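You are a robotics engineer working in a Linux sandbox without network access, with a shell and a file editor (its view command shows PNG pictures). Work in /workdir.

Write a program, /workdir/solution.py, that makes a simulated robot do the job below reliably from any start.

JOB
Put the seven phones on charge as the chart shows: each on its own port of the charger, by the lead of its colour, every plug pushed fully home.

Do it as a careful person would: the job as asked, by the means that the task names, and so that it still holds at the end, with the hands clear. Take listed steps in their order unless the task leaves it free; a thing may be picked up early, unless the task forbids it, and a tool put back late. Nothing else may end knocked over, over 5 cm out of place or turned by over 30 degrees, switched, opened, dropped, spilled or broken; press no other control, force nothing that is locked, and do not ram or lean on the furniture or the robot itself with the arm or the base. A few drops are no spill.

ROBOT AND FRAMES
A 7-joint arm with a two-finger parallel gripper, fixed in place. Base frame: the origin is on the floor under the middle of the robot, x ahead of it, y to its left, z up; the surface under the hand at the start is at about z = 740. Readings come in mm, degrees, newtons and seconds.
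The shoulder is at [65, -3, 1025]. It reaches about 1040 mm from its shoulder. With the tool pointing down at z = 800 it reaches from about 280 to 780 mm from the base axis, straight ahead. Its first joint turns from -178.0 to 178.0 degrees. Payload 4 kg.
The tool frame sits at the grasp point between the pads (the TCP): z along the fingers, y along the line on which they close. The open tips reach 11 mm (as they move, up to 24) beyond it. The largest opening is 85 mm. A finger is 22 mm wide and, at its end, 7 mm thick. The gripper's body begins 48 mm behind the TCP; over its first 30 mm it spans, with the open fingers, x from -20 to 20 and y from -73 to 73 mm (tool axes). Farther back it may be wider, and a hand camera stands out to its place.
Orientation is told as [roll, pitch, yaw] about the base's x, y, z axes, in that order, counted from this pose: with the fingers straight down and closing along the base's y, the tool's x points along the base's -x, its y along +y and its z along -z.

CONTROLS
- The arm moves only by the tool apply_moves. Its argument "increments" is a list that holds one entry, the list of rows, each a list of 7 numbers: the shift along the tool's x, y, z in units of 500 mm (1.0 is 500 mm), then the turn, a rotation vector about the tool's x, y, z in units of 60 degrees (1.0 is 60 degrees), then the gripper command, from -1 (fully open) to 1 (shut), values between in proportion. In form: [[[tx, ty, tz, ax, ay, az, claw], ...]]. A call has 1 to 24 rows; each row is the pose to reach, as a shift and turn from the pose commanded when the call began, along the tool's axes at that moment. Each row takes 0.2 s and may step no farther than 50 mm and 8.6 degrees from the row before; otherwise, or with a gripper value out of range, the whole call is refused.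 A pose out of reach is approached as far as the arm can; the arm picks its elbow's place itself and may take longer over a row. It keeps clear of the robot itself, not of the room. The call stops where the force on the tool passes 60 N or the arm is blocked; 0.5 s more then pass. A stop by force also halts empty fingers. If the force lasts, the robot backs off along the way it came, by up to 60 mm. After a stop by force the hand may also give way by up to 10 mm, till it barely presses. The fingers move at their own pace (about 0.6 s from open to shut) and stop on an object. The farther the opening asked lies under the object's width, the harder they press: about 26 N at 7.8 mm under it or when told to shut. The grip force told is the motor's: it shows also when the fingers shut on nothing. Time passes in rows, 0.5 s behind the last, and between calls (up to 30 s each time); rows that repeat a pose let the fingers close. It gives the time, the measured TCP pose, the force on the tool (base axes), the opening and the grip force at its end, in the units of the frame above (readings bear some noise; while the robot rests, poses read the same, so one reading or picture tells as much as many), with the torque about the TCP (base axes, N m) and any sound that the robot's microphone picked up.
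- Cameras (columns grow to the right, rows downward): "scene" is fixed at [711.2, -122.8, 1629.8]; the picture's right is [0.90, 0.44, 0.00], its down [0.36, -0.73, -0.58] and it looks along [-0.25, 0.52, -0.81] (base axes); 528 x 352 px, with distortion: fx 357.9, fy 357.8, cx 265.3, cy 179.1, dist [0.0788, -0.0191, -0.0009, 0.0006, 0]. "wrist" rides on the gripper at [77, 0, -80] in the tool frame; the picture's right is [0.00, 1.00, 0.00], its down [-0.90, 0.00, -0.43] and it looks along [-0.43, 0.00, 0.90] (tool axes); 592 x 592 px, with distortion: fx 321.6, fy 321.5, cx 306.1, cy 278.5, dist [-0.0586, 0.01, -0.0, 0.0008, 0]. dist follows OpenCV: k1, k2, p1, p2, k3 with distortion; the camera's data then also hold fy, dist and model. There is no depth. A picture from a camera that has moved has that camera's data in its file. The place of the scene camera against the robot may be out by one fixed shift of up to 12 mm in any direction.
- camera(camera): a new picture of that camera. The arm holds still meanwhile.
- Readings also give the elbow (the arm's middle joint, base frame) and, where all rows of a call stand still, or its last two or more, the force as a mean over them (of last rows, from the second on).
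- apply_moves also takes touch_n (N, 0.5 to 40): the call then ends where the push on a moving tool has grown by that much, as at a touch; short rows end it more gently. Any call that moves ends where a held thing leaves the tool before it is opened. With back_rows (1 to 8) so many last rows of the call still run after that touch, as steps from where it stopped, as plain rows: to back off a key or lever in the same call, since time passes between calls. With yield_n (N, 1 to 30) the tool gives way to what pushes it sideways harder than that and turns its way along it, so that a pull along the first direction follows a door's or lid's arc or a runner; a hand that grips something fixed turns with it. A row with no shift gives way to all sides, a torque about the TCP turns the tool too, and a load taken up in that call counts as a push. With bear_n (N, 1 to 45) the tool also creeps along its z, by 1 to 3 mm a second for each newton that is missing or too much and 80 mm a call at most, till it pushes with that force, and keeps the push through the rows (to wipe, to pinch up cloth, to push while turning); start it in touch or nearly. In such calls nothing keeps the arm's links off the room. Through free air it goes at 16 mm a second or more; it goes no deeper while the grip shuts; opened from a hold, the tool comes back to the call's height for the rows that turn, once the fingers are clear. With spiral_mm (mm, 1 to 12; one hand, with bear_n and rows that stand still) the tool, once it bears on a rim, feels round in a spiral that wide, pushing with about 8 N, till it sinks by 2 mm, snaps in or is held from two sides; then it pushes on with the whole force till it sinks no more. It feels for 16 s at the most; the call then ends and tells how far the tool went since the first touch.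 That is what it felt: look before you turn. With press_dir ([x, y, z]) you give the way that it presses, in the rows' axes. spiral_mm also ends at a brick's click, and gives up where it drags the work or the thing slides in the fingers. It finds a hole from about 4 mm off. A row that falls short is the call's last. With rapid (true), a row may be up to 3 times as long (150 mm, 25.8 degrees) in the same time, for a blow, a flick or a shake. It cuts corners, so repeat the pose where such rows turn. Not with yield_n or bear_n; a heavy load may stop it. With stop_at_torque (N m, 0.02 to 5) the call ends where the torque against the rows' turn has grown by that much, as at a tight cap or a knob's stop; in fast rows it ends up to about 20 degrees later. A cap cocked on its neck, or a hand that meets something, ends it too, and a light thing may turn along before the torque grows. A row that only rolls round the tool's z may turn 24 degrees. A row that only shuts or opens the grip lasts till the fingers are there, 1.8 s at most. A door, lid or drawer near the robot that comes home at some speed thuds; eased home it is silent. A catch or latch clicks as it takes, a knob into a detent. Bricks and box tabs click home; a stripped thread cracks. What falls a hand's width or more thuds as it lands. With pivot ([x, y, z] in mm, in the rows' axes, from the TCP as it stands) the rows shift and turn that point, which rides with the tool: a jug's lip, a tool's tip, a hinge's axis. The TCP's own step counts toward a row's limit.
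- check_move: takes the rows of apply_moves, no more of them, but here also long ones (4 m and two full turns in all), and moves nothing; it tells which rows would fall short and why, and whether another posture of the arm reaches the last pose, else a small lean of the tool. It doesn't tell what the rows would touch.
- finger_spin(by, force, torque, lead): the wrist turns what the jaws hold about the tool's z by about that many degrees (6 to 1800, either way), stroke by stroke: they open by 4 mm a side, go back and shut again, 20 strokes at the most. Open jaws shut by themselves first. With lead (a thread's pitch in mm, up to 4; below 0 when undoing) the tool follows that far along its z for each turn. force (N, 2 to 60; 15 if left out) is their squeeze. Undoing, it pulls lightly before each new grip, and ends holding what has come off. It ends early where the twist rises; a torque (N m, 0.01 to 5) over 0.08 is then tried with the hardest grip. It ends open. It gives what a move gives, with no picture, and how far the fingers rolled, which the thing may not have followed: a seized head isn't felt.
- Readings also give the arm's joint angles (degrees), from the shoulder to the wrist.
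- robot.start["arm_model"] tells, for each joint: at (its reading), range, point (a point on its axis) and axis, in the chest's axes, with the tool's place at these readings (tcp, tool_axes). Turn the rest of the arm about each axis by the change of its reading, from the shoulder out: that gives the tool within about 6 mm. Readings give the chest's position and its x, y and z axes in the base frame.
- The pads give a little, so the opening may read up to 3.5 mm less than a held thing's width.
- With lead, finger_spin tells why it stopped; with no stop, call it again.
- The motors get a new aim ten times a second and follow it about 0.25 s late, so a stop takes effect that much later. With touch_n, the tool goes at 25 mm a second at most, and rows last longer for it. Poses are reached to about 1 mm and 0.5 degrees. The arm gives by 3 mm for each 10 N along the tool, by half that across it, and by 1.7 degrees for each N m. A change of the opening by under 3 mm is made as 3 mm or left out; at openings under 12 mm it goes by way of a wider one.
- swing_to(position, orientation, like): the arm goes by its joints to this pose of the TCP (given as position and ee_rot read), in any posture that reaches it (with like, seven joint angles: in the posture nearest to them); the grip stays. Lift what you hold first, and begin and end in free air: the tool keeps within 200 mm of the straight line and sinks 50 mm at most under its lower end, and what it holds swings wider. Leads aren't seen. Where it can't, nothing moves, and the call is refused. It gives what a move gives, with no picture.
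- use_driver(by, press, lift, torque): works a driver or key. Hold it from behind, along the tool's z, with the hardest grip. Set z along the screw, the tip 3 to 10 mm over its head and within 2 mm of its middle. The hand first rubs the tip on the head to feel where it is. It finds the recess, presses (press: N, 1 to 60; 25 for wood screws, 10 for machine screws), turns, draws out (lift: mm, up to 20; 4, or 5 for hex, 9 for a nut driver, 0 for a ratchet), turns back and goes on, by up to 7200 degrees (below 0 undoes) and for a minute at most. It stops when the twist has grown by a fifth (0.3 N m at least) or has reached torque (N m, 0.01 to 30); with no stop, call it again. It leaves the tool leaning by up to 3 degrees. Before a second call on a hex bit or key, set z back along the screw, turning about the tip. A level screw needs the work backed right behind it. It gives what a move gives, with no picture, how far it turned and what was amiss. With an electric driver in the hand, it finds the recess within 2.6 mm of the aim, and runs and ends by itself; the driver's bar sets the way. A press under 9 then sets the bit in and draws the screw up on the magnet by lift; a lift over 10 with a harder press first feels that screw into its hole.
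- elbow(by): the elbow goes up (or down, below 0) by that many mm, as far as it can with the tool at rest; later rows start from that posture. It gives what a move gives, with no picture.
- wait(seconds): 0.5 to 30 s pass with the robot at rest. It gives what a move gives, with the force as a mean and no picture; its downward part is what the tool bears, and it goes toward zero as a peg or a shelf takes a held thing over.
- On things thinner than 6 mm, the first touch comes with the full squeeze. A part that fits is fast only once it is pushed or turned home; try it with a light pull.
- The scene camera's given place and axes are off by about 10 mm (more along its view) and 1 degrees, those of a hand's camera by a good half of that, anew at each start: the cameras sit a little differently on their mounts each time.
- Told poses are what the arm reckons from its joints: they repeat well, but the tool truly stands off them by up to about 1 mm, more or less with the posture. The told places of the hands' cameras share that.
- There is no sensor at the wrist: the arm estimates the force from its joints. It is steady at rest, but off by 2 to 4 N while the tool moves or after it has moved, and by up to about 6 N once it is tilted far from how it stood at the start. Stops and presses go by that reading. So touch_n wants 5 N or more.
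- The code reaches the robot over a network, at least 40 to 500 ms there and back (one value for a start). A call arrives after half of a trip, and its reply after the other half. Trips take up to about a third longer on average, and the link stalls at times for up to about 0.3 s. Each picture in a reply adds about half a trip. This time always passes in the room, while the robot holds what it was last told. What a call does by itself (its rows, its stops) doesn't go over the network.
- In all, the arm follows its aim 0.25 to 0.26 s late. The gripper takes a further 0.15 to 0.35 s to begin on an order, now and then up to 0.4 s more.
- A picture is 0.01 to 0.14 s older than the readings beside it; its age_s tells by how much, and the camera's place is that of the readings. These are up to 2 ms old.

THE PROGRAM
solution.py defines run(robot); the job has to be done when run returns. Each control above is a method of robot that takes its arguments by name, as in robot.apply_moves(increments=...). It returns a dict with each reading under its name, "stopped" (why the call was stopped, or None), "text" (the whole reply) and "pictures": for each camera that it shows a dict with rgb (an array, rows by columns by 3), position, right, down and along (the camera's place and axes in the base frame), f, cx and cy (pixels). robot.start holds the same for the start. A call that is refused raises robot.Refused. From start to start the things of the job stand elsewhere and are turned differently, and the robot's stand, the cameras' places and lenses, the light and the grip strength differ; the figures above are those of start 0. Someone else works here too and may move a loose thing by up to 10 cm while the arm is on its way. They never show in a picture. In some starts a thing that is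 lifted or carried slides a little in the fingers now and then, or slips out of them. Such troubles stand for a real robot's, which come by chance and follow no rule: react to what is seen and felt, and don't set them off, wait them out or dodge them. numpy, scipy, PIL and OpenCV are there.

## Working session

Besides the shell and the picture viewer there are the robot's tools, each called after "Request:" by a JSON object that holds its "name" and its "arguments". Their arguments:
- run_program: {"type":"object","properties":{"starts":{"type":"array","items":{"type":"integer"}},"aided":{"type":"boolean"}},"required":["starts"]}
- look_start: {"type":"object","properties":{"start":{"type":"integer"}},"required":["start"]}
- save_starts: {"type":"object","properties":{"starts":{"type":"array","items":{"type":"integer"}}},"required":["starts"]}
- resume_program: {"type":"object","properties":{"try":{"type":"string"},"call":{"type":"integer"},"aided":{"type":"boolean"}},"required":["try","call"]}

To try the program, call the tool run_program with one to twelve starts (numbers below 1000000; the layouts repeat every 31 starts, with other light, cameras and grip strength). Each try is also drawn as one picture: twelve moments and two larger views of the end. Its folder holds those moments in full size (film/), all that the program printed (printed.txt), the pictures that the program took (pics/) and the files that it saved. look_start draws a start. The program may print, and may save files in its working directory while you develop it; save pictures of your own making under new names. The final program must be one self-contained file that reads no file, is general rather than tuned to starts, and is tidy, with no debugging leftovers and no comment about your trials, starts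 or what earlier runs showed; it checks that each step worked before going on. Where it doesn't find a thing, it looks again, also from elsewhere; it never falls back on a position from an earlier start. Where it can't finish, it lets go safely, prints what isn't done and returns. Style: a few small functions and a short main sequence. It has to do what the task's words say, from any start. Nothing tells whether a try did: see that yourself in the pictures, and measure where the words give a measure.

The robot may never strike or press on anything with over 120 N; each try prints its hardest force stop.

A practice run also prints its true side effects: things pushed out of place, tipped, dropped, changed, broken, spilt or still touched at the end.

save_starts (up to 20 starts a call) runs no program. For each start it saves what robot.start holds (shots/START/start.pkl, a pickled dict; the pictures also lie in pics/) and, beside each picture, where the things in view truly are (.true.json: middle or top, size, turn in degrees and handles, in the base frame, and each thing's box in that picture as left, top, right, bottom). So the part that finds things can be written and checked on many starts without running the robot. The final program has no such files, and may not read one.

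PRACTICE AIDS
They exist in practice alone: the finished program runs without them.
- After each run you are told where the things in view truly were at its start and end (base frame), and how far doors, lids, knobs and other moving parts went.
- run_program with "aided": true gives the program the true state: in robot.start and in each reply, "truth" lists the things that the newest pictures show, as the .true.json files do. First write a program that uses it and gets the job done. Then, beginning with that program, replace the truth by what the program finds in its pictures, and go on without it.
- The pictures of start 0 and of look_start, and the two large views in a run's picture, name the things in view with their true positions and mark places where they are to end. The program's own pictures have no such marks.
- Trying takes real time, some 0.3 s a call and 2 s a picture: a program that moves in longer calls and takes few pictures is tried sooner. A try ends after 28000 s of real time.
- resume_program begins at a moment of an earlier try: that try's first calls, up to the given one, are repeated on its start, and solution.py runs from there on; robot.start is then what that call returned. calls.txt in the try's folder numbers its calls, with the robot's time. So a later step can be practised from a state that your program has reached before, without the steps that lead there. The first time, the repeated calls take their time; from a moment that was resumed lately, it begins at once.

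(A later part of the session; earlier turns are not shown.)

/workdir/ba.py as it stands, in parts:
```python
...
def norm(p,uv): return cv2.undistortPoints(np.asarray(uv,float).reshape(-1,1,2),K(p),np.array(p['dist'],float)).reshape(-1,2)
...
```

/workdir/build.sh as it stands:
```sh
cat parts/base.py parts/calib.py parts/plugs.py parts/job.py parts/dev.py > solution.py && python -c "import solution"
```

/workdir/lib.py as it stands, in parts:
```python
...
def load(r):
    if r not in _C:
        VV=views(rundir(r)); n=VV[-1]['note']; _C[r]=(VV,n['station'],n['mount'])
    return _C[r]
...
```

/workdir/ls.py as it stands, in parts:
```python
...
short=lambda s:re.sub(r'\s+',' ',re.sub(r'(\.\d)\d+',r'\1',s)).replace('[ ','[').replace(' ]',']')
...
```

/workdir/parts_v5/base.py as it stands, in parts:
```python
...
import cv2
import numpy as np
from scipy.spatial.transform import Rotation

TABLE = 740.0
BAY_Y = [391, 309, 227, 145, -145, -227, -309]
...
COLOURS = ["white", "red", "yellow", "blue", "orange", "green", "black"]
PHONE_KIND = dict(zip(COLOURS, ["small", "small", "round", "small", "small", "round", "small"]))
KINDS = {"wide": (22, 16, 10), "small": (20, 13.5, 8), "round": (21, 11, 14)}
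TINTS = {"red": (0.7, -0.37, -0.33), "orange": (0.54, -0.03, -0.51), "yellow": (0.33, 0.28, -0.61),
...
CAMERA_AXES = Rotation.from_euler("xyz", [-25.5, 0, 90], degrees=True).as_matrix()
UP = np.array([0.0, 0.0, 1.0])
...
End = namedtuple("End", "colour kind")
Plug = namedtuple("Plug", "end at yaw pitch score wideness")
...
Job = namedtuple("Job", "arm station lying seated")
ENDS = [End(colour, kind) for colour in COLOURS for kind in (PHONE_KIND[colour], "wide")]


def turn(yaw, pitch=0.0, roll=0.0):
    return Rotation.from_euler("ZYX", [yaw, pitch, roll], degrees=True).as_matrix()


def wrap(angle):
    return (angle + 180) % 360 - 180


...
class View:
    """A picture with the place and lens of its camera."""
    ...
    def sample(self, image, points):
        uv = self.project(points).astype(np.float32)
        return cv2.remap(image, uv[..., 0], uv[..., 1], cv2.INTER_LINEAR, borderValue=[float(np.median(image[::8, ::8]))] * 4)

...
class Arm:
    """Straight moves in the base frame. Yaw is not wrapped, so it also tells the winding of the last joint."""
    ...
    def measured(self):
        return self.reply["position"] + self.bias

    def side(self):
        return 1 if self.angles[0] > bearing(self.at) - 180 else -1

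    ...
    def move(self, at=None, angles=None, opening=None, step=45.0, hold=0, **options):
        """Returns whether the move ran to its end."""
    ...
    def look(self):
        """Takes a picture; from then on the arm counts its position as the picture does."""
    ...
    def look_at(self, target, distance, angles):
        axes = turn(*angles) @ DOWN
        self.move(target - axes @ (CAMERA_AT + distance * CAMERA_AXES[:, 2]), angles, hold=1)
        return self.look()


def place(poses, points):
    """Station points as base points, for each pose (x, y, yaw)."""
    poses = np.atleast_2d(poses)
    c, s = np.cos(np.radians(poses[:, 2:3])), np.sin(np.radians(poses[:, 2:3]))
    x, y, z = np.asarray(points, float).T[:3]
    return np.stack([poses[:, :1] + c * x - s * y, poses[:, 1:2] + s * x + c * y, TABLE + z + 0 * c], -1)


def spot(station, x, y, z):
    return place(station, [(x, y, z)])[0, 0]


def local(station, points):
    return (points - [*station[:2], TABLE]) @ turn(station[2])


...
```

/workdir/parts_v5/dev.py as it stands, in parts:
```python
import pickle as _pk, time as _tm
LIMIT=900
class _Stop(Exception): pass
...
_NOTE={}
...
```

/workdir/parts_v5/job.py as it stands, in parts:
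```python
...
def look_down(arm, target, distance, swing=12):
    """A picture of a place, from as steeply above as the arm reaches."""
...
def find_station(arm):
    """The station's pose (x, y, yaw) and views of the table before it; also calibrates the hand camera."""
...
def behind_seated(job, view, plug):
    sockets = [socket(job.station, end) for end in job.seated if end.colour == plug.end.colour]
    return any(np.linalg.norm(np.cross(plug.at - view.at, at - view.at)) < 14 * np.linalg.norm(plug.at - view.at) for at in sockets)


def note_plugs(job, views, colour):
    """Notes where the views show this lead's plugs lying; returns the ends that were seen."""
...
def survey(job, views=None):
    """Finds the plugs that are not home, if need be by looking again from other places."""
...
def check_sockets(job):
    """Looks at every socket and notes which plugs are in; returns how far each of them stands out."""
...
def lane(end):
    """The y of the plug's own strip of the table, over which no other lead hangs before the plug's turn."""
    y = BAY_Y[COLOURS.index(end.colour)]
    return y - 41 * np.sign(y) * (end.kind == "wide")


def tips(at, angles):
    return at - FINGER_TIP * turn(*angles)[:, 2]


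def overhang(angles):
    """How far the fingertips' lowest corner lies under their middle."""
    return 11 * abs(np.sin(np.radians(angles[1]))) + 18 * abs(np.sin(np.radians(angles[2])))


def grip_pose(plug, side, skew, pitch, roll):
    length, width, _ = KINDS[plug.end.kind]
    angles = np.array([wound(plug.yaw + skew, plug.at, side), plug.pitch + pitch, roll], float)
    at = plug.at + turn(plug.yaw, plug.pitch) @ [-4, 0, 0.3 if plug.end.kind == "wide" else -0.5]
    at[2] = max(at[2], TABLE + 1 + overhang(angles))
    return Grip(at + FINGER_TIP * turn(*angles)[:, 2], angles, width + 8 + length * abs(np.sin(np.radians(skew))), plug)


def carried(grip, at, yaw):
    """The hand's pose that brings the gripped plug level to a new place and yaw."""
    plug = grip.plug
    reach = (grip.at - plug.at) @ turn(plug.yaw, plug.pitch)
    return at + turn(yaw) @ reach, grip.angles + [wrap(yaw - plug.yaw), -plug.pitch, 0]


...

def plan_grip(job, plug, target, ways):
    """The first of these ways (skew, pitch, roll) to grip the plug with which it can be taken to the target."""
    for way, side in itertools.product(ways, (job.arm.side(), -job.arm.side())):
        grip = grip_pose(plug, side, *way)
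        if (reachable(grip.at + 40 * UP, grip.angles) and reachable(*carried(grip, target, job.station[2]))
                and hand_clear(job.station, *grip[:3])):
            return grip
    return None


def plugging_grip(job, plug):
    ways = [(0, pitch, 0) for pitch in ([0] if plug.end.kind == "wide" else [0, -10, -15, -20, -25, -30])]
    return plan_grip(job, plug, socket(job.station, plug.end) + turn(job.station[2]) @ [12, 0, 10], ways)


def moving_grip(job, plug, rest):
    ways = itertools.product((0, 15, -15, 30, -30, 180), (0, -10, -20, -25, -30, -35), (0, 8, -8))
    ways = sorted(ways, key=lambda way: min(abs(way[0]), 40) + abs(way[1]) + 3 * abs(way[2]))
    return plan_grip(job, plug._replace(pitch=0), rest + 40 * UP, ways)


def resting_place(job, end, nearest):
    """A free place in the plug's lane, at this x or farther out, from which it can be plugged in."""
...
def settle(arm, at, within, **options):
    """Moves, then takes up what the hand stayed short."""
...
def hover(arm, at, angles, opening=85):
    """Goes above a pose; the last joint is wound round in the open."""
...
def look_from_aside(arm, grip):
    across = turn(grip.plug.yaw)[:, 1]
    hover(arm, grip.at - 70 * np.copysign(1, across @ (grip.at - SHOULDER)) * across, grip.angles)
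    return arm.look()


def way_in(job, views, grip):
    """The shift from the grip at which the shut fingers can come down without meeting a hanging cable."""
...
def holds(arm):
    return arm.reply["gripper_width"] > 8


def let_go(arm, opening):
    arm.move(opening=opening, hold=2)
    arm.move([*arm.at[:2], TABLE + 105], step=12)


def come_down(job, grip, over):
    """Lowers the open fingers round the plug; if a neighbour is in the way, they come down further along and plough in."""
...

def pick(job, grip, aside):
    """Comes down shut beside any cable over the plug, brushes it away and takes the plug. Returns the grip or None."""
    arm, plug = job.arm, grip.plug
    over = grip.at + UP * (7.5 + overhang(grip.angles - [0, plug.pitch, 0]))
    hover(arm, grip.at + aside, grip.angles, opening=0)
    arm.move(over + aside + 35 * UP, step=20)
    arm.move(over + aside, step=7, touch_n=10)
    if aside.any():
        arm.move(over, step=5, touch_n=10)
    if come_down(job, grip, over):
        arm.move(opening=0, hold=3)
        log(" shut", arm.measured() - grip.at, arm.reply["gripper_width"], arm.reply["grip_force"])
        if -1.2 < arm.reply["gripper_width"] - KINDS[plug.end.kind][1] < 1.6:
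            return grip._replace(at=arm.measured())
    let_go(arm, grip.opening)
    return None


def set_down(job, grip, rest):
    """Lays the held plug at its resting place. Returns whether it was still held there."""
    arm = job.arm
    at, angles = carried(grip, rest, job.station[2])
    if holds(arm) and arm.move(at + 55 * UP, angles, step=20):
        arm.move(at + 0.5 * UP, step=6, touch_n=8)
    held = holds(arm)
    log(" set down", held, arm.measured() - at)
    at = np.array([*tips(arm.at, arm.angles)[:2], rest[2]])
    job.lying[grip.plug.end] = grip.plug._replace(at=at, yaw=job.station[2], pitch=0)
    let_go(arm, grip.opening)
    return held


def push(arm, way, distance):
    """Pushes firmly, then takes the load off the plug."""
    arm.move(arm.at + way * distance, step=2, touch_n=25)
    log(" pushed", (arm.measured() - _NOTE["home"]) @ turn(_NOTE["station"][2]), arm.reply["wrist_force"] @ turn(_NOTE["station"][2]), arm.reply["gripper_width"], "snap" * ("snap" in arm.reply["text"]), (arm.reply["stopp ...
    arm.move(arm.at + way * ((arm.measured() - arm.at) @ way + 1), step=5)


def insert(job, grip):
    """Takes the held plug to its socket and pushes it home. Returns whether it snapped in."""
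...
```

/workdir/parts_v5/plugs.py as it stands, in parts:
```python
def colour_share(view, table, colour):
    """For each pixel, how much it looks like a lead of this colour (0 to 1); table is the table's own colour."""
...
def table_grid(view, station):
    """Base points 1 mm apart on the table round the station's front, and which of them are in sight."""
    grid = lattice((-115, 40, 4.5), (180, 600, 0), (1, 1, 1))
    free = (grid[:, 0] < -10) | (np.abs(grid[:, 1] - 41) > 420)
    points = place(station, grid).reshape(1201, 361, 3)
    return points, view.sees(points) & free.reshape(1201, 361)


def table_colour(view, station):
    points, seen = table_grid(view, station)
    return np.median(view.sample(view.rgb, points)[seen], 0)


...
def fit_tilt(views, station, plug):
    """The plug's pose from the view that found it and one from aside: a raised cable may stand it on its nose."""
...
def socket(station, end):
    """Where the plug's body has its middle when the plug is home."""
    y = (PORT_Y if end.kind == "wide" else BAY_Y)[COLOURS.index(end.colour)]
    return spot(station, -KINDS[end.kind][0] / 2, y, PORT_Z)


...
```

```bash
cd /workdir && python - <<'E'
s=open('parts/base.py').read()
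s=s.replace("import numpy as np\n","import numpy as np\nfrom scipy.sparse import diags\nfrom scipy.sparse.csgraph import dijkstra\n")
s=s.replace('"round": (21, 11, 14)}','"round": (21, 11, 14), "cable": (20, 10, 0)}')
s=s.replace("distance * CAMERA_AXES[:, 2]), angles, hold=1)","distance * CAMERA_AXES[:, 2]), angles, opening=85, hold=1)")
s=s.replace('''for kind in (PHONE_KIND[colour], "wide")]
''','''for kind in (PHONE_KIND[colour], "wide")]
NEIGHBOURS = [(ENDS[outer], ENDS[inner]) for outer, inner in ((1, 2), (3, 4), (5, 6), (11, 8), (13, 10))]
''')
open('parts/base.py','w').write(s)

s=open('parts/plugs.py').read()
s+='''

def lead_map(views, station, colour):
    """For each cell of the table grid: how much it looks like this lead, and what it costs to follow the lead there."""
    maps = []
    for view in views:
        points, seen = table_grid(view, station)
        flat = view.sample(view.rgb, points)
        contrast = np.linalg.norm(np.log((flat + 10.0) / (cv2.medianBlur(flat, 31) + 10.0)), axis=2) * seen
        share = view.sample(colour_share(view, table_colour(view, station), colour), points) * seen
        cost = 0.003 + (1 - cv2.GaussianBlur(share, (0, 0), 0.7)) ** 3 * (0.1 + np.clip(1.5 - 5 * contrast, 0, 1))
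        maps.append([np.linalg.norm(points - view.at, axis=2) + 1000 * ~seen, share, cost])
    maps = np.array(maps)
    return np.take_along_axis(maps, maps[:, :1].argmin(0)[None], 0)[0, 1:]


def follow(cost, start, goal):
    """The cheapest way (cell numbers) to a goal cell; start and goal give each cell's distance from them."""
    width, cost = cost.shape[1], cost.ravel()
    steps = {1: 1, width - 1: 1.4, width: 1, width + 1: 1.4}
    graph = diags([length * (cost[k:] + cost[:-k]) for k, length in steps.items()], list(steps), format="csr")
    total, before = dijkstra(graph, False, start.argmin(), True)
    way = [(total + 100 * goal.ravel()).argmin()]
    while before[way[-1]] >= 0:
        way.append(before[way[-1]])
    return way[::-1]


def cable_behind(view, station, plug):
    """Points along the plug's cable."""
    points, _ = table_grid(view, station)
    distance = np.linalg.norm(points - plug.at, axis=2)
    way = follow(lead_map([view], station, plug.end.colour)[1], distance, np.abs(distance - 105) > 1)
    return points.reshape(-1, 3)[way] - 3 * UP


def covered_at(views, station, plugs, other):
    """How far along the lead with these two plugs the other colour lies on top of it, or None."""
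    points, _ = table_grid(views[0], station)
    share, cost = lead_map(views, station, plugs[0].end.colour)
    way = follow(cost, *(np.linalg.norm(points - plug.at, axis=2) for plug in plugs))
    cover = np.convolve((lead_map(views, station, other)[0] - share).ravel()[way], np.ones(3) / 3, "same")
    log(" covered", *plugs[0].end, other, len(way), round(float(cover.max()), 2), int(cover.argmax()))
    return cover.argmax() if cover.max() > 0.2 else None
'''
open('parts/plugs.py','w').write(s)

s=open('parts/job.py').read()
s=s.replace('''    sockets = [socket(job.station, end) for end in job.seated if end.colour == plug.end.colour]
''','''    sockets = [socket(job.station, end) - out * turn(job.station[2])[:, 0]
               for end in job.seated if end.colour == plug.end.colour for out in (0, 20 * (end.kind != "wide"))]
''')
s=s.replace('''def plan_grip(job, plug, target, ways):
    """The first of these ways (skew, pitch, roll) to grip the plug with which it can be taken to the target."""
''','''def under_charger_plugs(job, at):
    gaps = [(at - socket(job.station, end)) @ turn(job.station[2]) for end in job.seated if end.kind == "wide"]
    return any(x > -42 and abs(y) < 38 and z < -12 for x, y, z in gaps)


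def plan_grip(job, plug, target, ways):
    """The first of these ways (skew, pitch, roll) to grip the plug with which it can be taken to the target."""
    if under_charger_plugs(job, plug.at):
        return None
''')
a=s.index("def pick(job, grip, aside):")
s=s[:a]+'''def pick(job, grip, aside):
    """Comes down shut beside any cable over the plug, brushes it away and takes the plug. Returns the grip or None."""
    arm, plug = job.arm, grip.plug
    over = grip.at + UP * (7.5 + overhang(grip.angles - [0, plug.pitch, 0]))
    hover(arm, grip.at + aside, grip.angles, opening=0)
    arm.move(over + aside + 35 * UP, step=20)
    arm.move(over + aside, step=7, touch_n=10)
    if aside.any():
        arm.move(over, step=5, touch_n=10)
    if come_down(job, grip, over):
        arm.move(opening=0, hold=3)
        log(" shut", arm.measured() - grip.at, arm.reply["gripper_width"], arm.reply["grip_force"])
        if plug.end.kind == "cable" or -1.2 < arm.reply["gripper_width"] - KINDS[plug.end.kind][1] < 1.6:
            return grip._replace(at=arm.measured())
    let_go(arm, grip.opening)
    return None


def set_down(job, grip, rest):
    """Lays the held plug at its resting place. Returns whether it was still held there."""
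    arm = job.arm
    at, angles = carried(grip, rest, job.station[2])
    if holds(arm) and arm.move(at + 55 * UP, angles, step=20):
        arm.move(at + 0.5 * UP, step=6, touch_n=8)
    held = holds(arm)
    log(" set down", held, arm.measured() - at)
    at = np.array([*tips(arm.at, arm.angles)[:2], rest[2]])
    job.lying[grip.plug.end] = grip.plug._replace(at=at, yaw=job.station[2], pitch=0)
    let_go(arm, grip.opening)
    return held


def draw_back(job, views, plug):
    """Drags a plug that the fingers can't get at into the open, by its cable."""
    way = cable_behind(views[0], job.station, plug)
    for k in range(40, len(way) - 8, 8):
        ahead, (x, y, z) = way[k - 8] - way[k + 8], local(job.station, way[k])
        cable = Plug(End(plug.end.colour, "cable"), way[k], np.degrees(np.arctan2(ahead[1], ahead[0])), 0, 1, 0)
        rest = spot(job.station, min(x - 30, -80 - k), y, z + 3)
        grip = moving_grip(job, cable, rest)
        if grip:
            log(" draw back", k, np.array([x, y]), grip.angles)
            grip = pick(job, grip, way_in(job, views, grip))
            if grip:
                job.arm.move(*carried(grip, rest, job.station[2]), step=6, touch_n=12)
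                let_go(job.arm, grip.opening)
                job.lying[plug.end] = plug._replace(at=rest + k * turn(job.station[2])[:, 0], yaw=job.station[2])
            return


def push(arm, way, distance):
    """Pushes firmly, then takes the load off the plug."""
    arm.move(arm.at + way * distance, step=2, touch_n=25)
    log(" pushed", (arm.measured() - _NOTE["home"]) @ turn(_NOTE["station"][2]), arm.reply["wrist_force"] @ turn(_NOTE["station"][2]), arm.reply["gripper_width"], "snap" * ("snap" in arm.reply["text"]), (arm.reply["stopped"] or "")[:60])
    arm.move(arm.at + way * ((arm.measured() - arm.at) @ way + 1), step=5)


def insert(job, grip):
    """Takes the held plug to its socket, feels for the opening and pushes it home. Returns whether it snapped in."""
    arm, axes, (_, width, tip) = job.arm, turn(job.station[2]), KINDS[grip.plug.end.kind]
    home, angles = carried(grip, socket(job.station, grip.plug.end), job.station[2])
    before = home + axes @ [-tip - 14, 0, 1]
    if not (arm.move(before + 21 * UP, angles, step=20) and holds(arm)):
        return False
    arm.move(before, step=5, touch_n=8)
    _NOTE.update(grip=tuple(grip[:3]), plug=(tuple(grip.plug.end), *grip.plug[1:]), home=home)
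    arm.look()
    snaps = arm.snaps
    for n, (y, z) in enumerate(((0, -0.5), (0, -2), (0, 1), (0, 2.5), (1.3, -0.5), (-1.3, -0.5), (0, -0.5))):
        settle(arm, home + axes @ [-tip - 2, y, z], 0.6, step=3, touch_n=8)
        log(" lined", (arm.measured() - home) @ axes - [0, y, z - 0.5])
        entered = holds(arm) and arm.move(arm.at + 6.5 * axes[:, 0], step=0.5, touch_n=8)
        log(" felt", entered, (arm.measured() - home) @ axes + [tip, 0, 0], arm.reply["wrist_force"] @ axes)
        if entered or (n == 6 and holds(arm)):
            push(arm, axes[:, 0], tip + 10)
        if arm.snaps > snaps:
            let_go(arm, width + 5)
            return True
        if not holds(arm):
            return False
        arm.move(home + axes @ [-tip - 5, y, z], step=3)
    arm.move(before, step=3)
    arm.move(before + 21 * UP, step=10)
    return False


def press_home(job, end, out, snapped):
    """Takes a plug that hangs at its socket and pushes it in; one that has never snapped in is laid down again."""
    arm, way = job.arm, turn(job.station[2])[:, 0]
    grip = plugging_grip(job, Plug(end, socket(job.station, end) - out * way, job.station[2], 0, 1, 0))
    log("bring", *end, "press", grip and grip.angles)
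    grip = grip and pick(job, grip._replace(opening=grip.opening - 3), np.zeros(3))
    if grip:
        _NOTE.update(home=grip.at + out * way)
        snaps = arm.snaps
        push(arm, way, out + 14)
        if snapped or arm.snaps > snaps:
            job.seated.add(end)
            let_go(arm, grip.opening)
        else:
            job.seated.discard(end)
            arm.move(grip.at - 25 * way, step=3)
            arm.move(arm.at + 21 * UP, step=10)
            set_down(job, grip, resting_place(job, end, -75))


def look_closely(job, end, rest):
    """Looks at a plug from above till it lies as expected. Returns that view and one from aside, or None."""
    for _ in range(4):
        plug = job.lying.get(end)
        if not plug:
            break
        grip = plugging_grip(job, plug) or moving_grip(job, plug, rest) or grip_pose(plug._replace(yaw=job.station[2]), job.arm.side(), 0, -20, 0)
        log("bring", *end, _NOTE["to"], grip.angles)
        _NOTE.update(plug=(tuple(plug.end), *plug[1:]), grip=tuple(grip[:3]))
        hover(job.arm, *grip[:2])
        view = job.arm.look()
        if end not in note_plugs(job, [view], end.colour):
            survey(job)
        elif np.linalg.norm(plug.at - job.lying[end].at) < 25 and abs(wrap(plug.yaw - job.lying[end].yaw)) < 35:
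            return [view, look_from_aside(job.arm, grip)]
    return None


def bring(job, end, to_socket=False, place=None):
    """Takes a plug to its socket, to this place or else to its lane; looks at it afresh before each try."""
    arm, misses = job.arm, 0
    _NOTE["to"] = to_socket
    for nearest in (-55, -75, -95) * 2:
        rest = resting_place(job, end, nearest) if place is None else place
        views = look_closely(job, end, rest)
        if not views:
            return
        plug = fit_tilt(views, job.station, job.lying[end])
        straight = to_socket and plugging_grip(job, plug)
        grip = straight or moving_grip(job, plug, rest)
        if not grip or misses == 2:
            draw_back(job, views, job.lying[end])
            misses = 0
            continue
        grip = pick(job, grip, way_in(job, views, grip))
        if not grip:
            misses += 1
            continue
        arm.move(arm.at + 55 * UP, step=15)
        if straight and holds(arm) and insert(job, grip):
            job.seated.add(end)
            del job.lying[end]
            return
        if set_down(job, grip, rest) and not to_socket:
            return


def in_lane(job, plug):
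    x, y, _ = (plug.at - resting_place(job, plug.end, -55)) @ turn(job.station[2])
    return x > -25 and abs(y) < 12 and abs(wrap(plug.yaw - job.station[2])) < 30 and plugging_grip(job, plug)


def spread_out(job):
    """Lays the plugs in their lanes, in an order in which no lead crosses a lying plug."""
    def rank(end):
        leftward = local(job.station, job.lying[end].at)[1] < lane(end)
        return (0, -lane(end)) if leftward else (1, lane(end))

    for _ in range(2):
        strays = [end for end, plug in job.lying.items() if not in_lane(job, plug)]
        for end in sorted(strays, key=rank):
            bring(job, end)
        if strays:
            survey(job)


def hooked(job, pair):
    """If the leads of these neighbouring plugs hook each other: the plugs, the one whose cable is on top first."""
    leads = [sorted((plug for plug in job.lying.values() if plug.end.colour == end.colour), key=lambda plug: plug.end != end)
             for end in pair]
    if min(map(len, leads)) < 2:
        return None
    middle = (lane(pair[0]) + lane(pair[1])) / 2
    views = [look_down(job.arm, spot(job.station, x, middle, 0), 230) for x in (-50, -140)]
    spots = [covered_at(views, job.station, lead, other.colour) for lead, other in zip(leads, pair[::-1])]
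    return None if None in spots else pair if spots[0] > spots[1] else pair[::-1]


def unhook(job):
    """Where two leads hook each other, winds their neighbouring plugs once round each other the opposite way."""
    for pair in NEIGHBOURS:
        for _ in range(2):
            order = hooked(job, pair)
            log("hooked", order)
            if not order:
                break
            top, under = order
            x, gap = local(job.station, job.lying[under].at)[0], lane(under) - lane(top)
            for end, back, across in ((top, 38, 1.5), (under, 0, 0), (top, 38, 0.5), (under, 0, 1), (top, 0, 0)):
                bring(job, end, place=spot(job.station, x - back, lane(top) + across * gap, 4.5))
            survey(job)
            spread_out(job)


def plug_in(job):
    """Fills the outermost phones, the charger from the middle outward, then the phones from the outside inward."""
    for end in (ENDS[0], ENDS[-2]):
        bring(job, end, True)
    for end in sorted((end for end in job.lying if end.kind == "wide"), key=lambda end: (lane(end) < 0, abs(lane(end)))):
        bring(job, end, True)
    survey(job)
    for end in sorted((end for end in job.lying if end.kind != "wide"), key=lambda end: (lane(end) > 0, -abs(lane(end)))):
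        bring(job, end, True)


def not_home(job):
    outs = check_sockets(job)
    return {end: outs.get(end, 4) for end in ENDS if outs.get(end, np.inf) > 2.2}


def run(robot):
    arm = Arm(robot)
    station, views = find_station(arm)
    if station is None:
        print("Not done: the charger was not found.")
        return
    job = Job(arm, station, {}, set())
    _NOTE.update(station=station, mount=arm.mount)
    survey(job, views)
    spread_out(job)
    unhook(job)
    plug_in(job)
    snapped = set(job.seated)
    left = not_home(job)
    for _ in range(1):
        if left:
            survey(job)
            for end in set(left) - set(job.lying):
                press_home(job, end, left[end], end in snapped)
            plug_in(job)
            snapped = set(job.seated)
            left = not_home(job)
    for end in left:
        print(f"Not done: the {end.kind} {end.colour} plug is not home.")
'''
open('parts/job.py','w').write(s)
E
sed -i 's/^LIMIT=900/LIMIT=1300/' parts/dev.py; sh build.sh; cat ls.py | head -60
cat > t4.py <<'E'
from lib import *
import time
def log(*a): print(*a)
import lib; lib.log=log
for r,n in (('16:33',1),('16:14',1),('16:43',1)):
    VV,st,m=load(r)
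    vs=[View(d['pic'],m) for d in VV if 'table_views' in d['tag']][4*n:4*n+4]
    job=Job(None,st,{},set())
    lib.log=lambda *a:None
    for c in COLOURS: note_plugs(job,vs,c)
    lib.log=log
    for pair in NEIGHBOURS:
        leads = [sorted((plug for plug in job.lying.values() if plug.end.colour == end.colour), key=lambda plug: plug.end != end) for end in pair]
        if min(map(len,leads))<2: continue
        t=time.time(); print(r,pair,[covered_at(vs,st,lead,other.colour) for lead,other in zip(leads,pair[::-1])],time.time()-t)
E
python t4.py
```

```text
import sys,re
from uv import rundir
# compact log: one line per attempt, with picture numbers
L=open(rundir(sys.argv[1])+'/moves.txt').read().split('\n'); out=[];cur=''
a,b=(int(sys.argv[2]),int(sys.argv[3])) if len(sys.argv)>3 else (0,10**6)
short=lambda s:re.sub(r'\s+',' ',re.sub(r'(\.\d)\d+',r'\1',s)).replace('[ ','[').replace(' ]',']')
n=0
for l in L:
    m=re.match(r'(\d+) PIC (\d+) (.*)',l)
    if m: n=int(m[1]); cur+=f' P{m[2]}'; continue
    m=re.match(r'(\d+) t',l)
    if m:
        n=int(m[1])
        if 'out of reach' in l: cur+=' !reach'
        if 'thud' in l: cur+=' !thud'
        if 'left' in l or 'slip' in l: cur+=' !slip'
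        continue
    if not l.startswith('#'): continue
    l=l[2:]; w=l.split()
    if not w: continue
    if w[0]=='bring': out.append((n,cur)); cur=f'{n} {w[1]} {w[2]} {dict(press="PRESS").get(w[3],"plug" if w[3]=="True" else "park")} '+short(' '.join(w[4:])).replace('. ',' ').replace('.]',']')
    elif w[0]=='seen':
        f=re.findall(r"\('(\w+)', array\(\[\s*(\S+?)\s*,\s*(\S+?)\s*\]\), (\S+), (\S+), (\S+)\)",l)
        cur+=' {'+w[1][:2]+' '+';'.join(f'{k[0]} {float(x):.0f},{float(y):.0f},{yaw} {s}' for k,x,y,yaw,s,wd in f[:3])+'}'
    elif w[0]=='way':
        v=re.findall(r'-?\d+\.\d*',l)
        if float(v[0]) or float(v[1]) or float(v[-2])>0.03: cur+=f' way({float(v[0]):.0f},{float(v[1]):.0f} {v[-2]}>{v[-1]})'
    elif w[0]=='tilt':
        v=list(map(float,re.findall(r'-?\d+\.?\d*',l)))
        if not(-7<v[4]<4 and v[3]<3.5 and v[5]>.8): cur+=f' tilt({v[4]:.0f} z{v[3]} {v[5]})'
    elif w[0]=='lower':
        v=list(map(float,re.findall(r'-?\d+\.?\d*',l)))
        if v[0] or v[3]>=2: cur+=f' low({v[0]:.0f}:{v[3]:.1f})'
    elif w[0]=='down':
        v=list(map(float,re.findall(r'-?\d+\.\d*',l)))
        if max(map(abs,v[:3]))>1.5: cur+=f' DOWN{v[:3]}'
    elif w[0]=='shut': cur+=f' w{w[-2]}'
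    elif w[0] in('lined','tried','pushed','felt'):
        v=list(map(float,re.findall(r'-?\d+\.\d*',l)))
        if w[0]=='lined':
            if max(abs(v[1]),abs(v[2]-.5))>1: cur+=f' L{v[:3]}'
        else: cur+=f' {w[0][0].upper()}{v[0]:.1f}'+('*' if 'snap' in l else '')+(f'(w{v[6]})' if v[6]<8 else '')
    elif w[0]=='drag': cur+=' DRAG'+short(l[5:]).replace('array','').replace('np.float64','')
    elif w[0]=='dragged': cur+=' >'+short(l[8:])
    elif w[0]=='set': cur+=' SET' if w[2]=='True' else ' LOST'
    elif w[0]=='socket':
        if w[1]=='white' and w[2]=='small': out.append((n,cur)); cur=f'{n} CHECK'
        cur+=f' {w[1][:2]}{w[2][0]} {w[3]}/{w[4]}'
    elif w[0] in('coarse','station'): cur+=' '+short(l)
out.append((n,cur))
for n,c in out:
    if a<=n<=b: print(c[:330])
 covered red wide yellow 386 0.95 106
 covered yellow round red 388 0.52 164
16:33 (End(colour='red', kind='wide'), End(colour='yellow', kind='round')) [np.int64(106), np.int64(164)] 4.129934549331665
 covered yellow wide blue 388 0.0 223
 covered blue small yellow 375 0.0 371
16:33 (End(colour='yellow', kind='wide'), End(colour='blue', kind='small')) [None, None] 3.8846590518951416
 covered green wide orange 390 0.95 109
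 covered orange small green 388 -0.67 0
16:33 (End(colour='green', kind='wide'), End(colour='orange', kind='small')) [np.int64(109), None] 4.01384162902832
 covered black wide green 844 0.88 156
 covered green round black 390 0.0 228
16:33 (End(colour='black', kind='wide'), End(colour='green', kind='round')) [np.int64(156), None] 3.979780673980713
 covered red wide yellow 384 0.0 287
 covered yellow round red 384 0.0 0
16:14 (End(colour='red', kind='wide'), End(colour='yellow', kind='round')) [None, None] 4.004986524581909
 covered yellow wide blue 384 0.66 98
 covered blue small yellow 387 -0.01 0
16:14 (End(colour='yellow', kind='wide'), End(colour='blue', kind='small')) [np.int64(98), None] 3.959967851638794
 covered green wide orange 384 -0.67 0
 covered orange small green 386 0.0 0
16:14 (End(colour='green', kind='wide'), End(colour='orange', kind='small')) [None, None] 4.285043001174927
 covered black wide green 154 0.0 61
 covered green round black 384 -0.67 0
16:14 (End(colour='black', kind='wide'), End(colour='green', kind='round')) [None, None] 4.464062452316284
 covered white wide red 346 0.78 148
 covered red small white 384 0.0 211
16:43 (End(colour='white', kind='wide'), End(colour='red', kind='small')) [np.int64(148), None] 3.5338292121887207
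 covered red wide yellow 384 0.97 171
 covered yellow round red 386 0.78 105
16:43 (End(colour='red', kind='wide'), End(colour='yellow', kind='round')) [np.int64(171), np.int64(105)] 3.5251245498657227
 covered yellow wide blue 386 0.0 280
 covered blue small yellow 386 -0.67 0
16:43 (End(colour='yellow', kind='wide'), End(colour='blue', kind='small')) [None, None] 3.6222047805786133
 covered green wide orange 361 -0.1 261
 covered orange small green 385 -0.67 0
16:43 (End(colour='green', kind='wide'), End(colour='orange', kind='small')) [None, None] 3.6573452949523926
```

```bash
cd /workdir && python - <<'E'
s=open('parts/plugs.py').read()
s=s.replace('''"""How far along the lead with these two plugs the other colour lies on top of it, or None."""''','''"""The station x at which the other colour lies on top of the lead with these two plugs, or None."""''')
s=s.replace("return cover.argmax() if cover.max() > 0.2 else None","return local(station, points.reshape(-1, 3)[way[cover.argmax()]])[0] if cover.max() > 0.2 else None")
open('parts/plugs.py','w').write(s)
s=open('parts/job.py').read()
s=s.replace("pair if spots[0] > spots[1]","pair if spots[0] < spots[1]")
open('parts/job.py','w').write(s)
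s=open('ls.py').read()
s=s.replace("""    elif w[0]=='drag':""","""    elif w[0]=='covered': cur+=f' [{w[1][:2]}/{w[3][:2]} {w[4]} {w[5]}]' if int(w[4])<300 or int(w[4])>460 or float(w[5])>0.05 else ''
    elif w[0]=='hooked': cur+=' HOOK'+'-'.join(re.findall(r"colour='(\\w\\w)",l)) if w[1]!='None' else ''
    elif w[0]=='draw': cur+=' DRAW'+short(l[11:]).replace('. ',' ')
    elif w[0]=='drag':""")
s=s.replace("""        else: cur+=f' {w[0][0].upper()}{v[0]:.1f}'""","""        elif w[0]=='felt':
            if w[1]!='True' or v[3]<-4: cur+=f' F{w[1][0]}{v[0]:.1f}/{v[3]:.0f}'+'*'*('snap' in l)
        else: cur+=f' {w[0][0].upper()}{v[0]:.1f}'""")
s=s.replace("print(c[:330])","print(c[:900])")
open('ls.py','w').write(s)
E
sh build.sh; python -c "
import ast;ast.parse(open('/workdir/solution.py').read())"
```

```text
(no output)
```

Request:
{"name": "run_program", "arguments": {"starts": [33,14,43,44,15,41]}}

```text
start 33: the program ran to its end; ended at 1012 s after 685 calls; force stops 0; side effects: none; picture: runs/017_start33/film.png
truly, at the start (base frame, mm): white phone lead middle [-62.0, 768.0, 742.0]; wide white plug middle [45.0, 781.0, 744.0], turned -71.0 degrees; small white plug middle [30.0, 823.0, 744.0], turned -71.0 degrees; red phone lead middle [103.0, 575.0, 743.0]; wide red plug middle [194.0, 626.0, 744.0], turned -49.0 degrees; small red plug middle [170.0, 661.0, 744.0], turned -49.0 degrees; yellow phone lead middle [137.0, 522.0, 743.0]; wide yellow plug middle [242.0, 551.0, 744.0], turned -64.0 degrees; round yellow plug middle [224.0, 588.0, 744.0], turned -61.0 degrees; blue phone lead middle [262.0, 479.0, 742.0]; wide blue plug middle [369.0, 477.0, 744.0], turned -79.0 degrees; small blue plug middle [361.0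, 520.0, 744.0], turned -79.0 degrees; orange phone lead middle [263.0, 318.0, 742.0]; wide orange plug middle [343.0, 391.0, 744.0], turned -59.0 degrees; small orange plug middle [365.0, 353.0, 744.0], turned -59.0 degrees; green phone lead middle [423.0, 266.0, 742.0]
truly, at the end (base frame, mm): white phone lead middle [171.0, 633.0, 767.0]; wide white plug middle [327.0, 569.0, 777.0], turned -45.0 degrees; small white plug middle [108.0, 789.0, 777.0], turned -45.0 degrees; red phone lead middle [196.0, 581.0, 760.0]; wide red plug middle [346.0, 550.0, 777.0], turned -45.0 degrees; small red plug middle [166.0, 731.0, 777.0], turned -45.0 degrees; yellow phone lead middle [227.0, 535.0, 758.0]; wide yellow plug middle [365.0, 531.0, 777.0], turned -45.0 degrees; round yellow plug middle [227.0, 675.0, 777.0], turned -45.0 degrees; blue phone lead middle [265.0, 489.0, 758.0]; wide blue plug middle [385.0, 512.0, 777.0], turned -45.0 degrees; small blue plug middle [282.0, 615.0, 777.0], turned -45.0 degrees; orange phone lead middle [370.0, 382.0, 758.0]; wide orange plug middle [404.0, 493.0, 777.0], turned -45.0 degrees; small orange plug middle [488.0, 409.0, 777.0], turned -45.0 degrees; green phone lead middle [415.0, 342.0, 759.0]

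start 14: the program ran to its end; ended at 1207 s after 773 calls; force stops 0; side effects: none; picture: runs/017_start14/film.png
truly, at the start (base frame, mm): white phone lead middle [464.0, 398.0, 743.0]; wide white plug middle [558.0, 446.0, 745.0], turned -50.0 degrees; small white plug middle [533.0, 482.0, 744.0], turned -51.0 degrees; red phone lead middle [515.0, 384.0, 743.0]; wide red plug middle [611.0, 334.0, 744.0], turned -106.0 degrees; small red plug middle [623.0, 377.0, 744.0], turned -107.0 degrees; yellow phone lead middle [496.0, 230.0, 742.0]; wide yellow plug middle [613.0, 235.0, 744.0], turned -81.0 degrees; round yellow plug middle [585.0, 276.0, 744.0], turned -81.0 degrees; blue phone lead middle [491.0, 179.0, 744.0]; wide blue plug middle [586.0, 144.0, 744.0], turned -102.0 degrees; small blue plug middle [600.0, 170.0, 744.0], turned -100.0 degrees; orange phone lead middle [455.0, 56.0, 742.0]; wide orange plug middle [562.0, 67.0, 744.0], turned -96.0 degrees; small orange plug middle [557.0, 23.0, 744.0], turned -96.0 degrees; green phone lead middle [518.0, -119.0, 742.0]
truly, at the end (base frame, mm): white phone lead middle [619.0, 327.0, 767.0]; wide white plug middle [684.0, 171.0, 777.0], turned -90.0 degrees; small white plug middle [684.0, 481.0, 777.0], turned -90.0 degrees; red phone lead middle [600.0, 268.0, 760.0]; wide red plug middle [684.0, 144.0, 777.0], turned -90.0 degrees; small red plug middle [684.0, 399.0, 777.0], turned -88.0 degrees; yellow phone lead middle [589.0, 217.0, 759.0]; wide yellow plug middle [684.0, 117.0, 777.0], turned -90.0 degrees; round yellow plug middle [688.0, 317.0, 777.0], turned -90.0 degrees; blue phone lead middle [583.0, 159.0, 758.0]; wide blue plug middle [684.0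, 90.0, 777.0], turned -90.0 degrees; small blue plug middle [684.0, 235.0, 777.0], turned -90.0 degrees; orange phone lead middle [582.0, 10.0, 759.0]; wide orange plug middle [684.0, 63.0, 777.0], turned -90.0 degrees; small orange plug middle [684.0, -55.0, 777.0], turned -90.0 degrees; green phone lead middle [586.0, -43.0, 759.0]

start 43: the program ran to its end; ended at 1367 s after 890 calls; force stops 0; side effects: none; picture: runs/017_start43/film.png
truly, at the start (base frame, mm): white phone lead middle [135.0, 592.0, 742.0]; wide white plug middle [177.0, 691.0, 744.0], turned -11.0 degrees; small white plug middle [134.0, 699.0, 744.0], turned -11.0 degrees; red phone lead middle [178.0, 455.0, 743.0]; wide red plug middle [223.0, 552.0, 745.0], turned -13.0 degrees; small red plug middle [180.0, 563.0, 744.0], turned -13.0 degrees; yellow phone lead middle [229.0, 483.0, 743.0]; wide yellow plug middle [318.0, 543.0, 744.0], turned -44.0 degrees; round yellow plug middle [289.0, 577.0, 744.0], turned -44.0 degrees; blue phone lead middle [304.0, 365.0, 742.0]; wide blue plug middle [402.0, 411.0, 744.0], turned -53.0 degrees; small blue plug middle [375.0, 446.0, 744.0], turned -53.0 degrees; orange phone lead middle [407.0, 368.0, 742.0]; wide orange plug middle [476.0, 455.0, 744.0], turned -61.0 degrees; small orange plug middle [498.0, 416.0, 744.0], turned -61.0 degrees; green phone lead middle [494.0, 229.0, 743.0]
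truly, at the end (base frame, mm): white phone lead middle [277.0, 598.0, 765.0]; wide white plug middle [433.0, 534.0, 777.0], turned -45.0 degrees; small white plug middle [214.0, 753.0, 777.0], turned -44.0 degrees; red phone lead middle [306.0, 543.0, 759.0]; wide red plug middle [452.0, 515.0, 777.0], turned -45.0 degrees; small red plug middle [272.0, 695.0, 777.0], turned -45.0 degrees; yellow phone lead middle [334.0, 499.0, 758.0]; wide yellow plug middle [471.0, 496.0, 777.0], turned -45.0 degrees; round yellow plug middle [333.0, 639.0, 777.0], turned -44.0 degrees; blue phone lead middle [369.0, 456.0, 757.0]; wide blue plug middle [491.0, 477.0, 777.0], turned -45.0 degrees; small blue plug middle [388.0, 579.0, 777.0], turned -44.0 degrees; orange phone lead middle [483.0, 340.0, 758.0]; wide orange plug middle [510.0, 458.0, 777.0], turned -45.0 degrees; small orange plug middle [594.0, 374.0, 777.0], turned -45.0 degrees; green phone lead middle [521.0, 307.0, 759.0]

start 44: the program ran to its end; ended at 2057 s after 1301 calls; force stops 1, the hardest at 60 N; side effects: none; picture: runs/017_start44/film.png
truly, at the start (base frame, mm): white phone lead middle [34.0, 634.0, 742.0]; wide white plug middle [125.0, 691.0, 744.0], turned -46.0 degrees; small white plug middle [95.0, 722.0, 744.0], turned -46.0 degrees; red phone lead middle [117.0, 426.0, 743.0]; wide red plug middle [156.0, 525.0, 745.0], turned -9.0 degrees; small red plug middle [113.0, 534.0, 744.0], turned -10.0 degrees; yellow phone lead middle [173.0, 468.0, 744.0]; wide yellow plug middle [240.0, 540.0, 744.0], turned -37.0 degrees; round yellow plug middle [207.0, 569.0, 744.0], turned -37.0 degrees; blue phone lead middle [319.0, 371.0, 743.0]; wide blue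 plug middle [381.0, 462.0, 744.0], turned -23.0 degrees; small blue plug middle [338.0, 473.0, 744.0], turned -22.0 degrees; orange phone lead middle [287.0, 313.0, 743.0]; wide orange plug middle [388.0, 399.0, 745.0], turned -63.0 degrees; small orange plug middle [386.0, 245.0, 744.0], turned -111.0 degrees; green phone lead middle [445.0, 223.0, 743.0]
truly, at the end (base frame, mm): white phone lead middle [207.0, 598.0, 762.0]; small white plug middle [143.0, 753.0, 777.0], turned -44.0 degrees; red phone lead middle [238.0, 507.0, 752.0]; wide red plug middle [382.0, 515.0, 777.0], turned -45.0 degrees; small red plug middle [174.0, 655.0, 744.0], turned 13.0 degrees; yellow phone lead middle [265.0, 462.0, 752.0]; wide yellow plug middle [401.0, 496.0, 777.0], turned -45.0 degrees; round yellow plug middle [196.0, 591.0, 745.0], turned -12.0 degrees; blue phone lead middle [245.0, 509.0, 744.0]; wide blue plug middle [225.0, 617.0, 744.0], turned -2.0 degrees; orange phone lead middle [330.0, 416.0, 751.0]; wide orange plug middle [439.0, 458.0, 777.0], turned -45.0 degrees; small orange plug middle [417.0, 373.0, 744.0], turned -99.0 degrees; green phone lead middle [448.0, 309.0, 758.0]; wide green plug middle [458.0, 439.0, 777.0], turned -45.0 degrees; round green plug middle [583.0, 319.0, 777.0], turned -45.0 degrees
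call limit

start 15: the program ran to its end; ended at 836 s after 549 calls; force stops 0; side effects: none; picture: runs/017_start15/film.png
truly, at the start (base frame, mm): white phone lead middle [53.0, 612.0, 742.0]; wide white plug middle [129.0, 688.0, 744.0], turned -33.0 degrees; small white plug middle [92.0, 712.0, 744.0], turned -33.0 degrees; red phone lead middle [169.0, 495.0, 742.0]; wide red plug middle [268.0, 542.0, 744.0], turned -51.0 degrees; small red plug middle [238.0, 573.0, 744.0], turned -48.0 degrees; yellow phone lead middle [182.0, 366.0, 744.0]; wide yellow plug middle [263.0, 439.0, 745.0], turned -40.0 degrees; round yellow plug middle [236.0, 457.0, 748.0], turned -47.0 degrees; blue phone lead middle [241.0, 423.0, 742.0]; wide blue plug middle [325.0, 490.0, 744.0], turned -40.0 degrees; small blue plug middle [292.0, 518.0, 744.0], turned -40.0 degrees; orange phone lead middle [386.0, 252.0, 742.0]; wide orange plug middle [412.0, 357.0, 744.0], turned -26.0 degrees; small orange plug middle [451.0, 337.0, 744.0], turned -26.0 degrees; green phone lead middle [475.0, 211.0, 742.0]
truly, at the end (base frame, mm): white phone lead middle [206.0, 598.0, 767.0]; wide white plug middle [362.0, 534.0, 777.0], turned -45.0 degrees; small white plug middle [143.0, 753.0, 777.0], turned -45.0 degrees; red phone lead middle [231.0, 546.0, 760.0]; wide red plug middle [382.0, 515.0, 777.0], turned -45.0 degrees; small red plug middle [201.0, 696.0, 777.0], turned -45.0 degrees; yellow phone lead middle [262.0, 500.0, 758.0]; wide yellow plug middle [401.0, 496.0, 777.0], turned -45.0 degrees; round yellow plug middle [262.0, 640.0, 777.0], turned -45.0 degrees; blue phone lead middle [300.0, 454.0, 758.0]; wide blue plug middle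 [420.0, 477.0, 777.0], turned -45.0 degrees; small blue plug middle [318.0, 579.0, 777.0], turned -45.0 degrees; orange phone lead middle [405.0, 347.0, 758.0]; wide orange plug middle [439.0, 458.0, 777.0], turned -45.0 degrees; small orange plug middle [523.0, 374.0, 777.0], turned -45.0 degrees; green phone lead middle [450.0, 307.0, 759.0]

start 41: the program ran to its end; ended at 1351 s after 906 calls; force stops 0; side effects: none; picture: runs/017_start41/film.png
truly, at the start (base frame, mm): white phone lead middle [450.0, 522.0, 742.0]; wide white plug middle [549.0, 480.0, 744.0], turned -101.0 degrees; small white plug middle [557.0, 523.0, 744.0], turned -101.0 degrees; red phone lead middle [412.0, 423.0, 742.0]; wide red plug middle [513.0, 385.0, 744.0], turned -99.0 degrees; small red plug middle [519.0, 429.0, 744.0], turned -99.0 degrees; yellow phone lead middle [421.0, 324.0, 742.0]; wide yellow plug middle [521.0, 285.0, 744.0], turned -99.0 degrees; round yellow plug middle [531.0, 327.0, 744.0], turned -99.0 degrees; blue phone lead middle [461.0, 137.0, 743.0]; wide blue plug middle [564.0, 168.0, 745.0], turned -62.0 degrees; small blue plug middle [542.0, 206.0, 744.0], turned -61.0 degrees; orange phone lead middle [486.0, 80.0, 743.0]; wide orange plug middle [592.0, 89.0, 744.0], turned -94.0 degrees; small orange plug middle [587.0, 46.0, 744.0], turned -95.0 degrees; green phone lead middle [481.0, -105.0, 744.0]
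truly, at the end (base frame, mm): white phone lead middle [569.0, 377.0, 767.0]; wide white plug middle [634.0, 221.0, 777.0], turned -90.0 degrees; small white plug middle [634.0, 531.0, 777.0], turned -90.0 degrees; red phone lead middle [549.0, 321.0, 760.0]; wide red plug middle [634.0, 194.0, 777.0], turned -90.0 degrees; small red plug middle [634.0, 449.0, 777.0], turned -90.0 degrees; yellow phone lead middle [539.0, 266.0, 758.0]; wide yellow plug middle [634.0, 167.0, 777.0], turned -90.0 degrees; round yellow plug middle [638.0, 367.0, 777.0], turned -90.0 degrees; blue phone lead middle [538.0, 192.0, 758.0]; wide blue plug middle [634.0, 140.0, 777.0], turned -90.0 degrees; small blue plug middle [634.0, 285.0, 777.0], turned -90.0 degrees; orange phone lead middle [534.0, 68.0, 758.0]; wide orange plug middle [634.0, 113.0, 777.0], turned -90.0 degrees; small orange plug middle [634.0, -5.0, 777.0], turned -90.0 degrees; green phone lead middle [535.0, -2.0, 758.0]
```

```bash
cd /workdir; for s in 33 14 43 15 41; do python lc.py 17:$s | sed -E 's/ [0-9]+:[a-z]{3}[A-Z]\. -?[0-9]+,-?[0-9]+,-?[0-9]+ SET \|/./g'; echo; done
```

```text
17:33 9:redS. -55,257,-5 p-10 SET |... 17:bluS. -20,23,-34 p-10 way0,16 SET | 19:bluW. -46,-14,-32 way-5,8 SET |. 23:blaW. -101,-242,22 | 24:blaW. -101,-240,22 way0,-4 SET |. 28:oraW. -118,-57,26 |. 31:whiW. -59,430,-25 p-25 way-5,0 SET | 33:whiS. -38,467,8 p-30 SET [re/ye 386 1.0] [ye/re 386 0.39] HOOKye-re |... 49:redW. -52,228,0 way-5,0 SET | 51:yelR. -88,249,-5 SET [gr/or 386 1.0] | 65:whiS> -52,391,-16 p-20 P3.8* | 68:blaS> -56,-309,11 P2.5* | 71:bluW> -53,104,13 way0,4 P1.1* | 74:yelW> -59,187,2 P1.3* | 77:redW> -56,267,-4 P2.0* | 80:whiW> -68,337,-20 way-10,-8 P1.8* | 83:oraW> -54,-103,1 P2.3* | 86:greW> -52,-178,-1 P2.0*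 | 89:blaW> -47,-266,1 P2.8* | 96:greR> -46,-220,-35 P2.8* | 99:oraS> -62,-145,-29 FT3.1/-5 P2.5* | 102:redS> -52,294,57 p-10 P1.0* | 105:yelR> -49,221,44 P1.9* | 108:bluS> -55,146,34 way5,0 P1.8* | 685 CHECK 

17:14 9:redS. -71,286,-17 p-10 !slip LOST | 11:redS. -68,284,-16 p-10 SET |.... 21:bluW. -106,54,-23 way0,4 SET |... 29:oraW. -123,-23,43 |. 32:whiW. -152,372,40 low(0:3.9) low(-38:0.7) SET | 34:whiS. -144,415,33 p-20 | 35:whiS. -143,416,33 p-20 SET [wh/re 381 0.83] [re/wh 384 0.65] HOOKwh-re |. 45:redS. -70,309,-9 p-10 SET | 47:whiW. -104,285,-8 way0,4 SET | 49:redS. -71,348,1 p-10 SET | 51:whiW. -108,328,4 SET [ye/bl 380 0.81] [gr/or 383 1.0] | 67:whiS> -76,385,1 p-20 L P1.2* | 70:blaS> -57,-310,12 P3.7* | 73:bluW> -55,103,-1 way-5,4 P1.7* | 76:yelW> -54,186,6 P1.4* | 79:redW> -65,267,-1 P1.7* | 82:whiW> -54,341,-6 way0,-12 SET | 84:whiW> -62,342,-12 way0,-12 P1.4* | 87:oraW> -56,-104,0 P1.0* | 90:greW> -76,-180,14 P2.2* | 93:blaW> -48,-265,1 L P2.1* | 100:greR> -62,-219,-32 P1.9* | 103:oraS> -49,-146,-25 FT3.5/-4 P1.9* | 106:redS> -68,294,61 SET | 108:redS> -50,303,34 p-10 P1.2* | 111:yelR> -54,220,46 P1.9* | 114:bluS> -49,142,30 P1.4* | 773 CHECK 

17:43 14:redS. -168,280,31 p-10 SET | 16:redW. -109,232,6 |.... 25:bluW. -120,16,-10 way0,4 SET |. 29:blaW. -111,-257,-14 | 30:blaW. -112,-257,-16 way-5,0 SET |... 38:oraW. -35,-8,13 way-5,0 SET |. 42:whiS. -105,410,32 p-15 SET [wh/re 379 0.73] [re/ye 385 0.9] [ye/re 385 0.72] HOOKre-ye |.... 60:redW. -90,246,7 SET [ye/re 385 0.25] [bl/gr 385 0.72] [gr/bl 386 0.84] HOOKbl-gr | 74:blaW. -45,-270,-3 way0,-4 SET |.... 90:whiS> -55,390,5 p-15 FT1.9/-5 P1.7* | 93:blaS> -64,-308,0 P4.4* | 96:bluW> -54,103,1 way-5,4 FT4.1/-4 P4.4* | 99:yelW> -54,186,-1 P3.5* | 102:redW> -53,267,2 P3.8* | 105:whiW> -38,350,10 SET | 107:whiW>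 -51,348,0 P2.6* | 110:oraW> -53,-104,-11 P3.0* | 113:greW> -55,-187,1 FT3.6/-4 P3.9* | 116:blaW> -46,-265,-1 P4.0* | 123:greR> -55,-224,-40 P4.5* | 126:oraS> -49,-145,-33 P4.2* | 129:redS> -59,293,57 SET | 131:redS> -49,300,28 p-10 tilt(6 z3.0 1.07) FT2.7/-5 P3.5* | 134:yelR> -54,221,45 p-10 P3.5* | 137:bluS> -51,141,32 way5,0 P4.1* | 890 CHECK 

17:15.. 13:yelR. -156,115,-2 tilt(-5 z5.5 0.99) SET | 15:yelW. -136,88,-40 |. 18:bluS. -71,119,6 way0,4 SET | 20:bluW. -67,76,0 way0,4 SET |... 28:oraW. -101,-79,19 SET [re/ye 379 0.93] [gr/bl 382 1.0] | 44:whiS> -76,398,14 p-15 FT3.2/-5 P2.6* | 47:blaS> -54,-308,7 P4.3* | 50:bluW> -55,104,0 way-5,4 FT3.3/-6 P3.7* | 53:yelW> -55,186,1 FT3.4/-4 P3.3* | 56:redW> -54,268,9 P2.8* | 59:whiW> -67,355,12 P1.8* | 62:oraW> -55,-105,0 FT3.7/-5 P3.4* | 65:greW> -59,-188,10 FT3.6/-5 P3.2* | 68:blaW> -50,-266,4 P3.6* | 75:greR> -47,-227,-37 P5.2* | 78:oraS> -48,-143,-24 P3.9* | 81:redS> -55,293,58 p-10 FT2.8/-6 P2.3* | 84:yelR> -51,222,42 L P3.6* | 87:bluS> -50,142,32 FT4.0/-5 P3.8* | 549 CHECK 

17:41 10:whiS. -85,384,-11 p-20 SET |. 14:redS. -124,289,-9 p-10 SET |.... 24:bluW. -53,30,9 | 25:bluW. -53,30,10 way-5,4 SET |... 33:oraW. -32,-53,-30 way-5,-12 SET |. 41:bluW. -32,102,47 way10,16 SET | 43:oraS. -58,-139,-38 SET [wh/re 387 1.0] [bl/gr 387 0.85] [gr/bl 371 0.79] HOOKgr-bl |..... 73:bluS. -54,143,36 way-5,4 SET |.. 79:bluW. -42,102,46 way-5,-4 SET | 85:bluS. -55,142,38 way-5,4 SET |.. 91:bluW. -36,109,43 way-10,-8 SET | 99:whiS> -57,391,-8 p-20 P3.0* | 102:blaS> -56,-308,8 P2.0* | 105:bluW> -42,112,43 way-5,-8 FT3.4/-5 P1.8* | 108:yelW> -55,186,0 FT2.8/-5 P1.2* | 111:redW> -55,268,-1 P1.5* | 114:whiW> -52,344,-4 way-5,0 P1.6* | 117:oraW> -37,-112,-38 L P1.1* | 120:greW> -70,-189,9 FF1.1/0 FF1.9/-1 FF1.7/-1 P1.5* | 123:blaW> -58,-263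,6 P1.9* | 130:greR> -50,-223,-39 P1.0* | 133:oraS> -55,-143,-37 P1.3* | 136:redS> -52,293,57 p-10 P2.4* | 139:yelR> -51,223,47 P2.7* | 142:bluS> -54,138,41 way5,-8 P2.4* | 906 CHECK 
```

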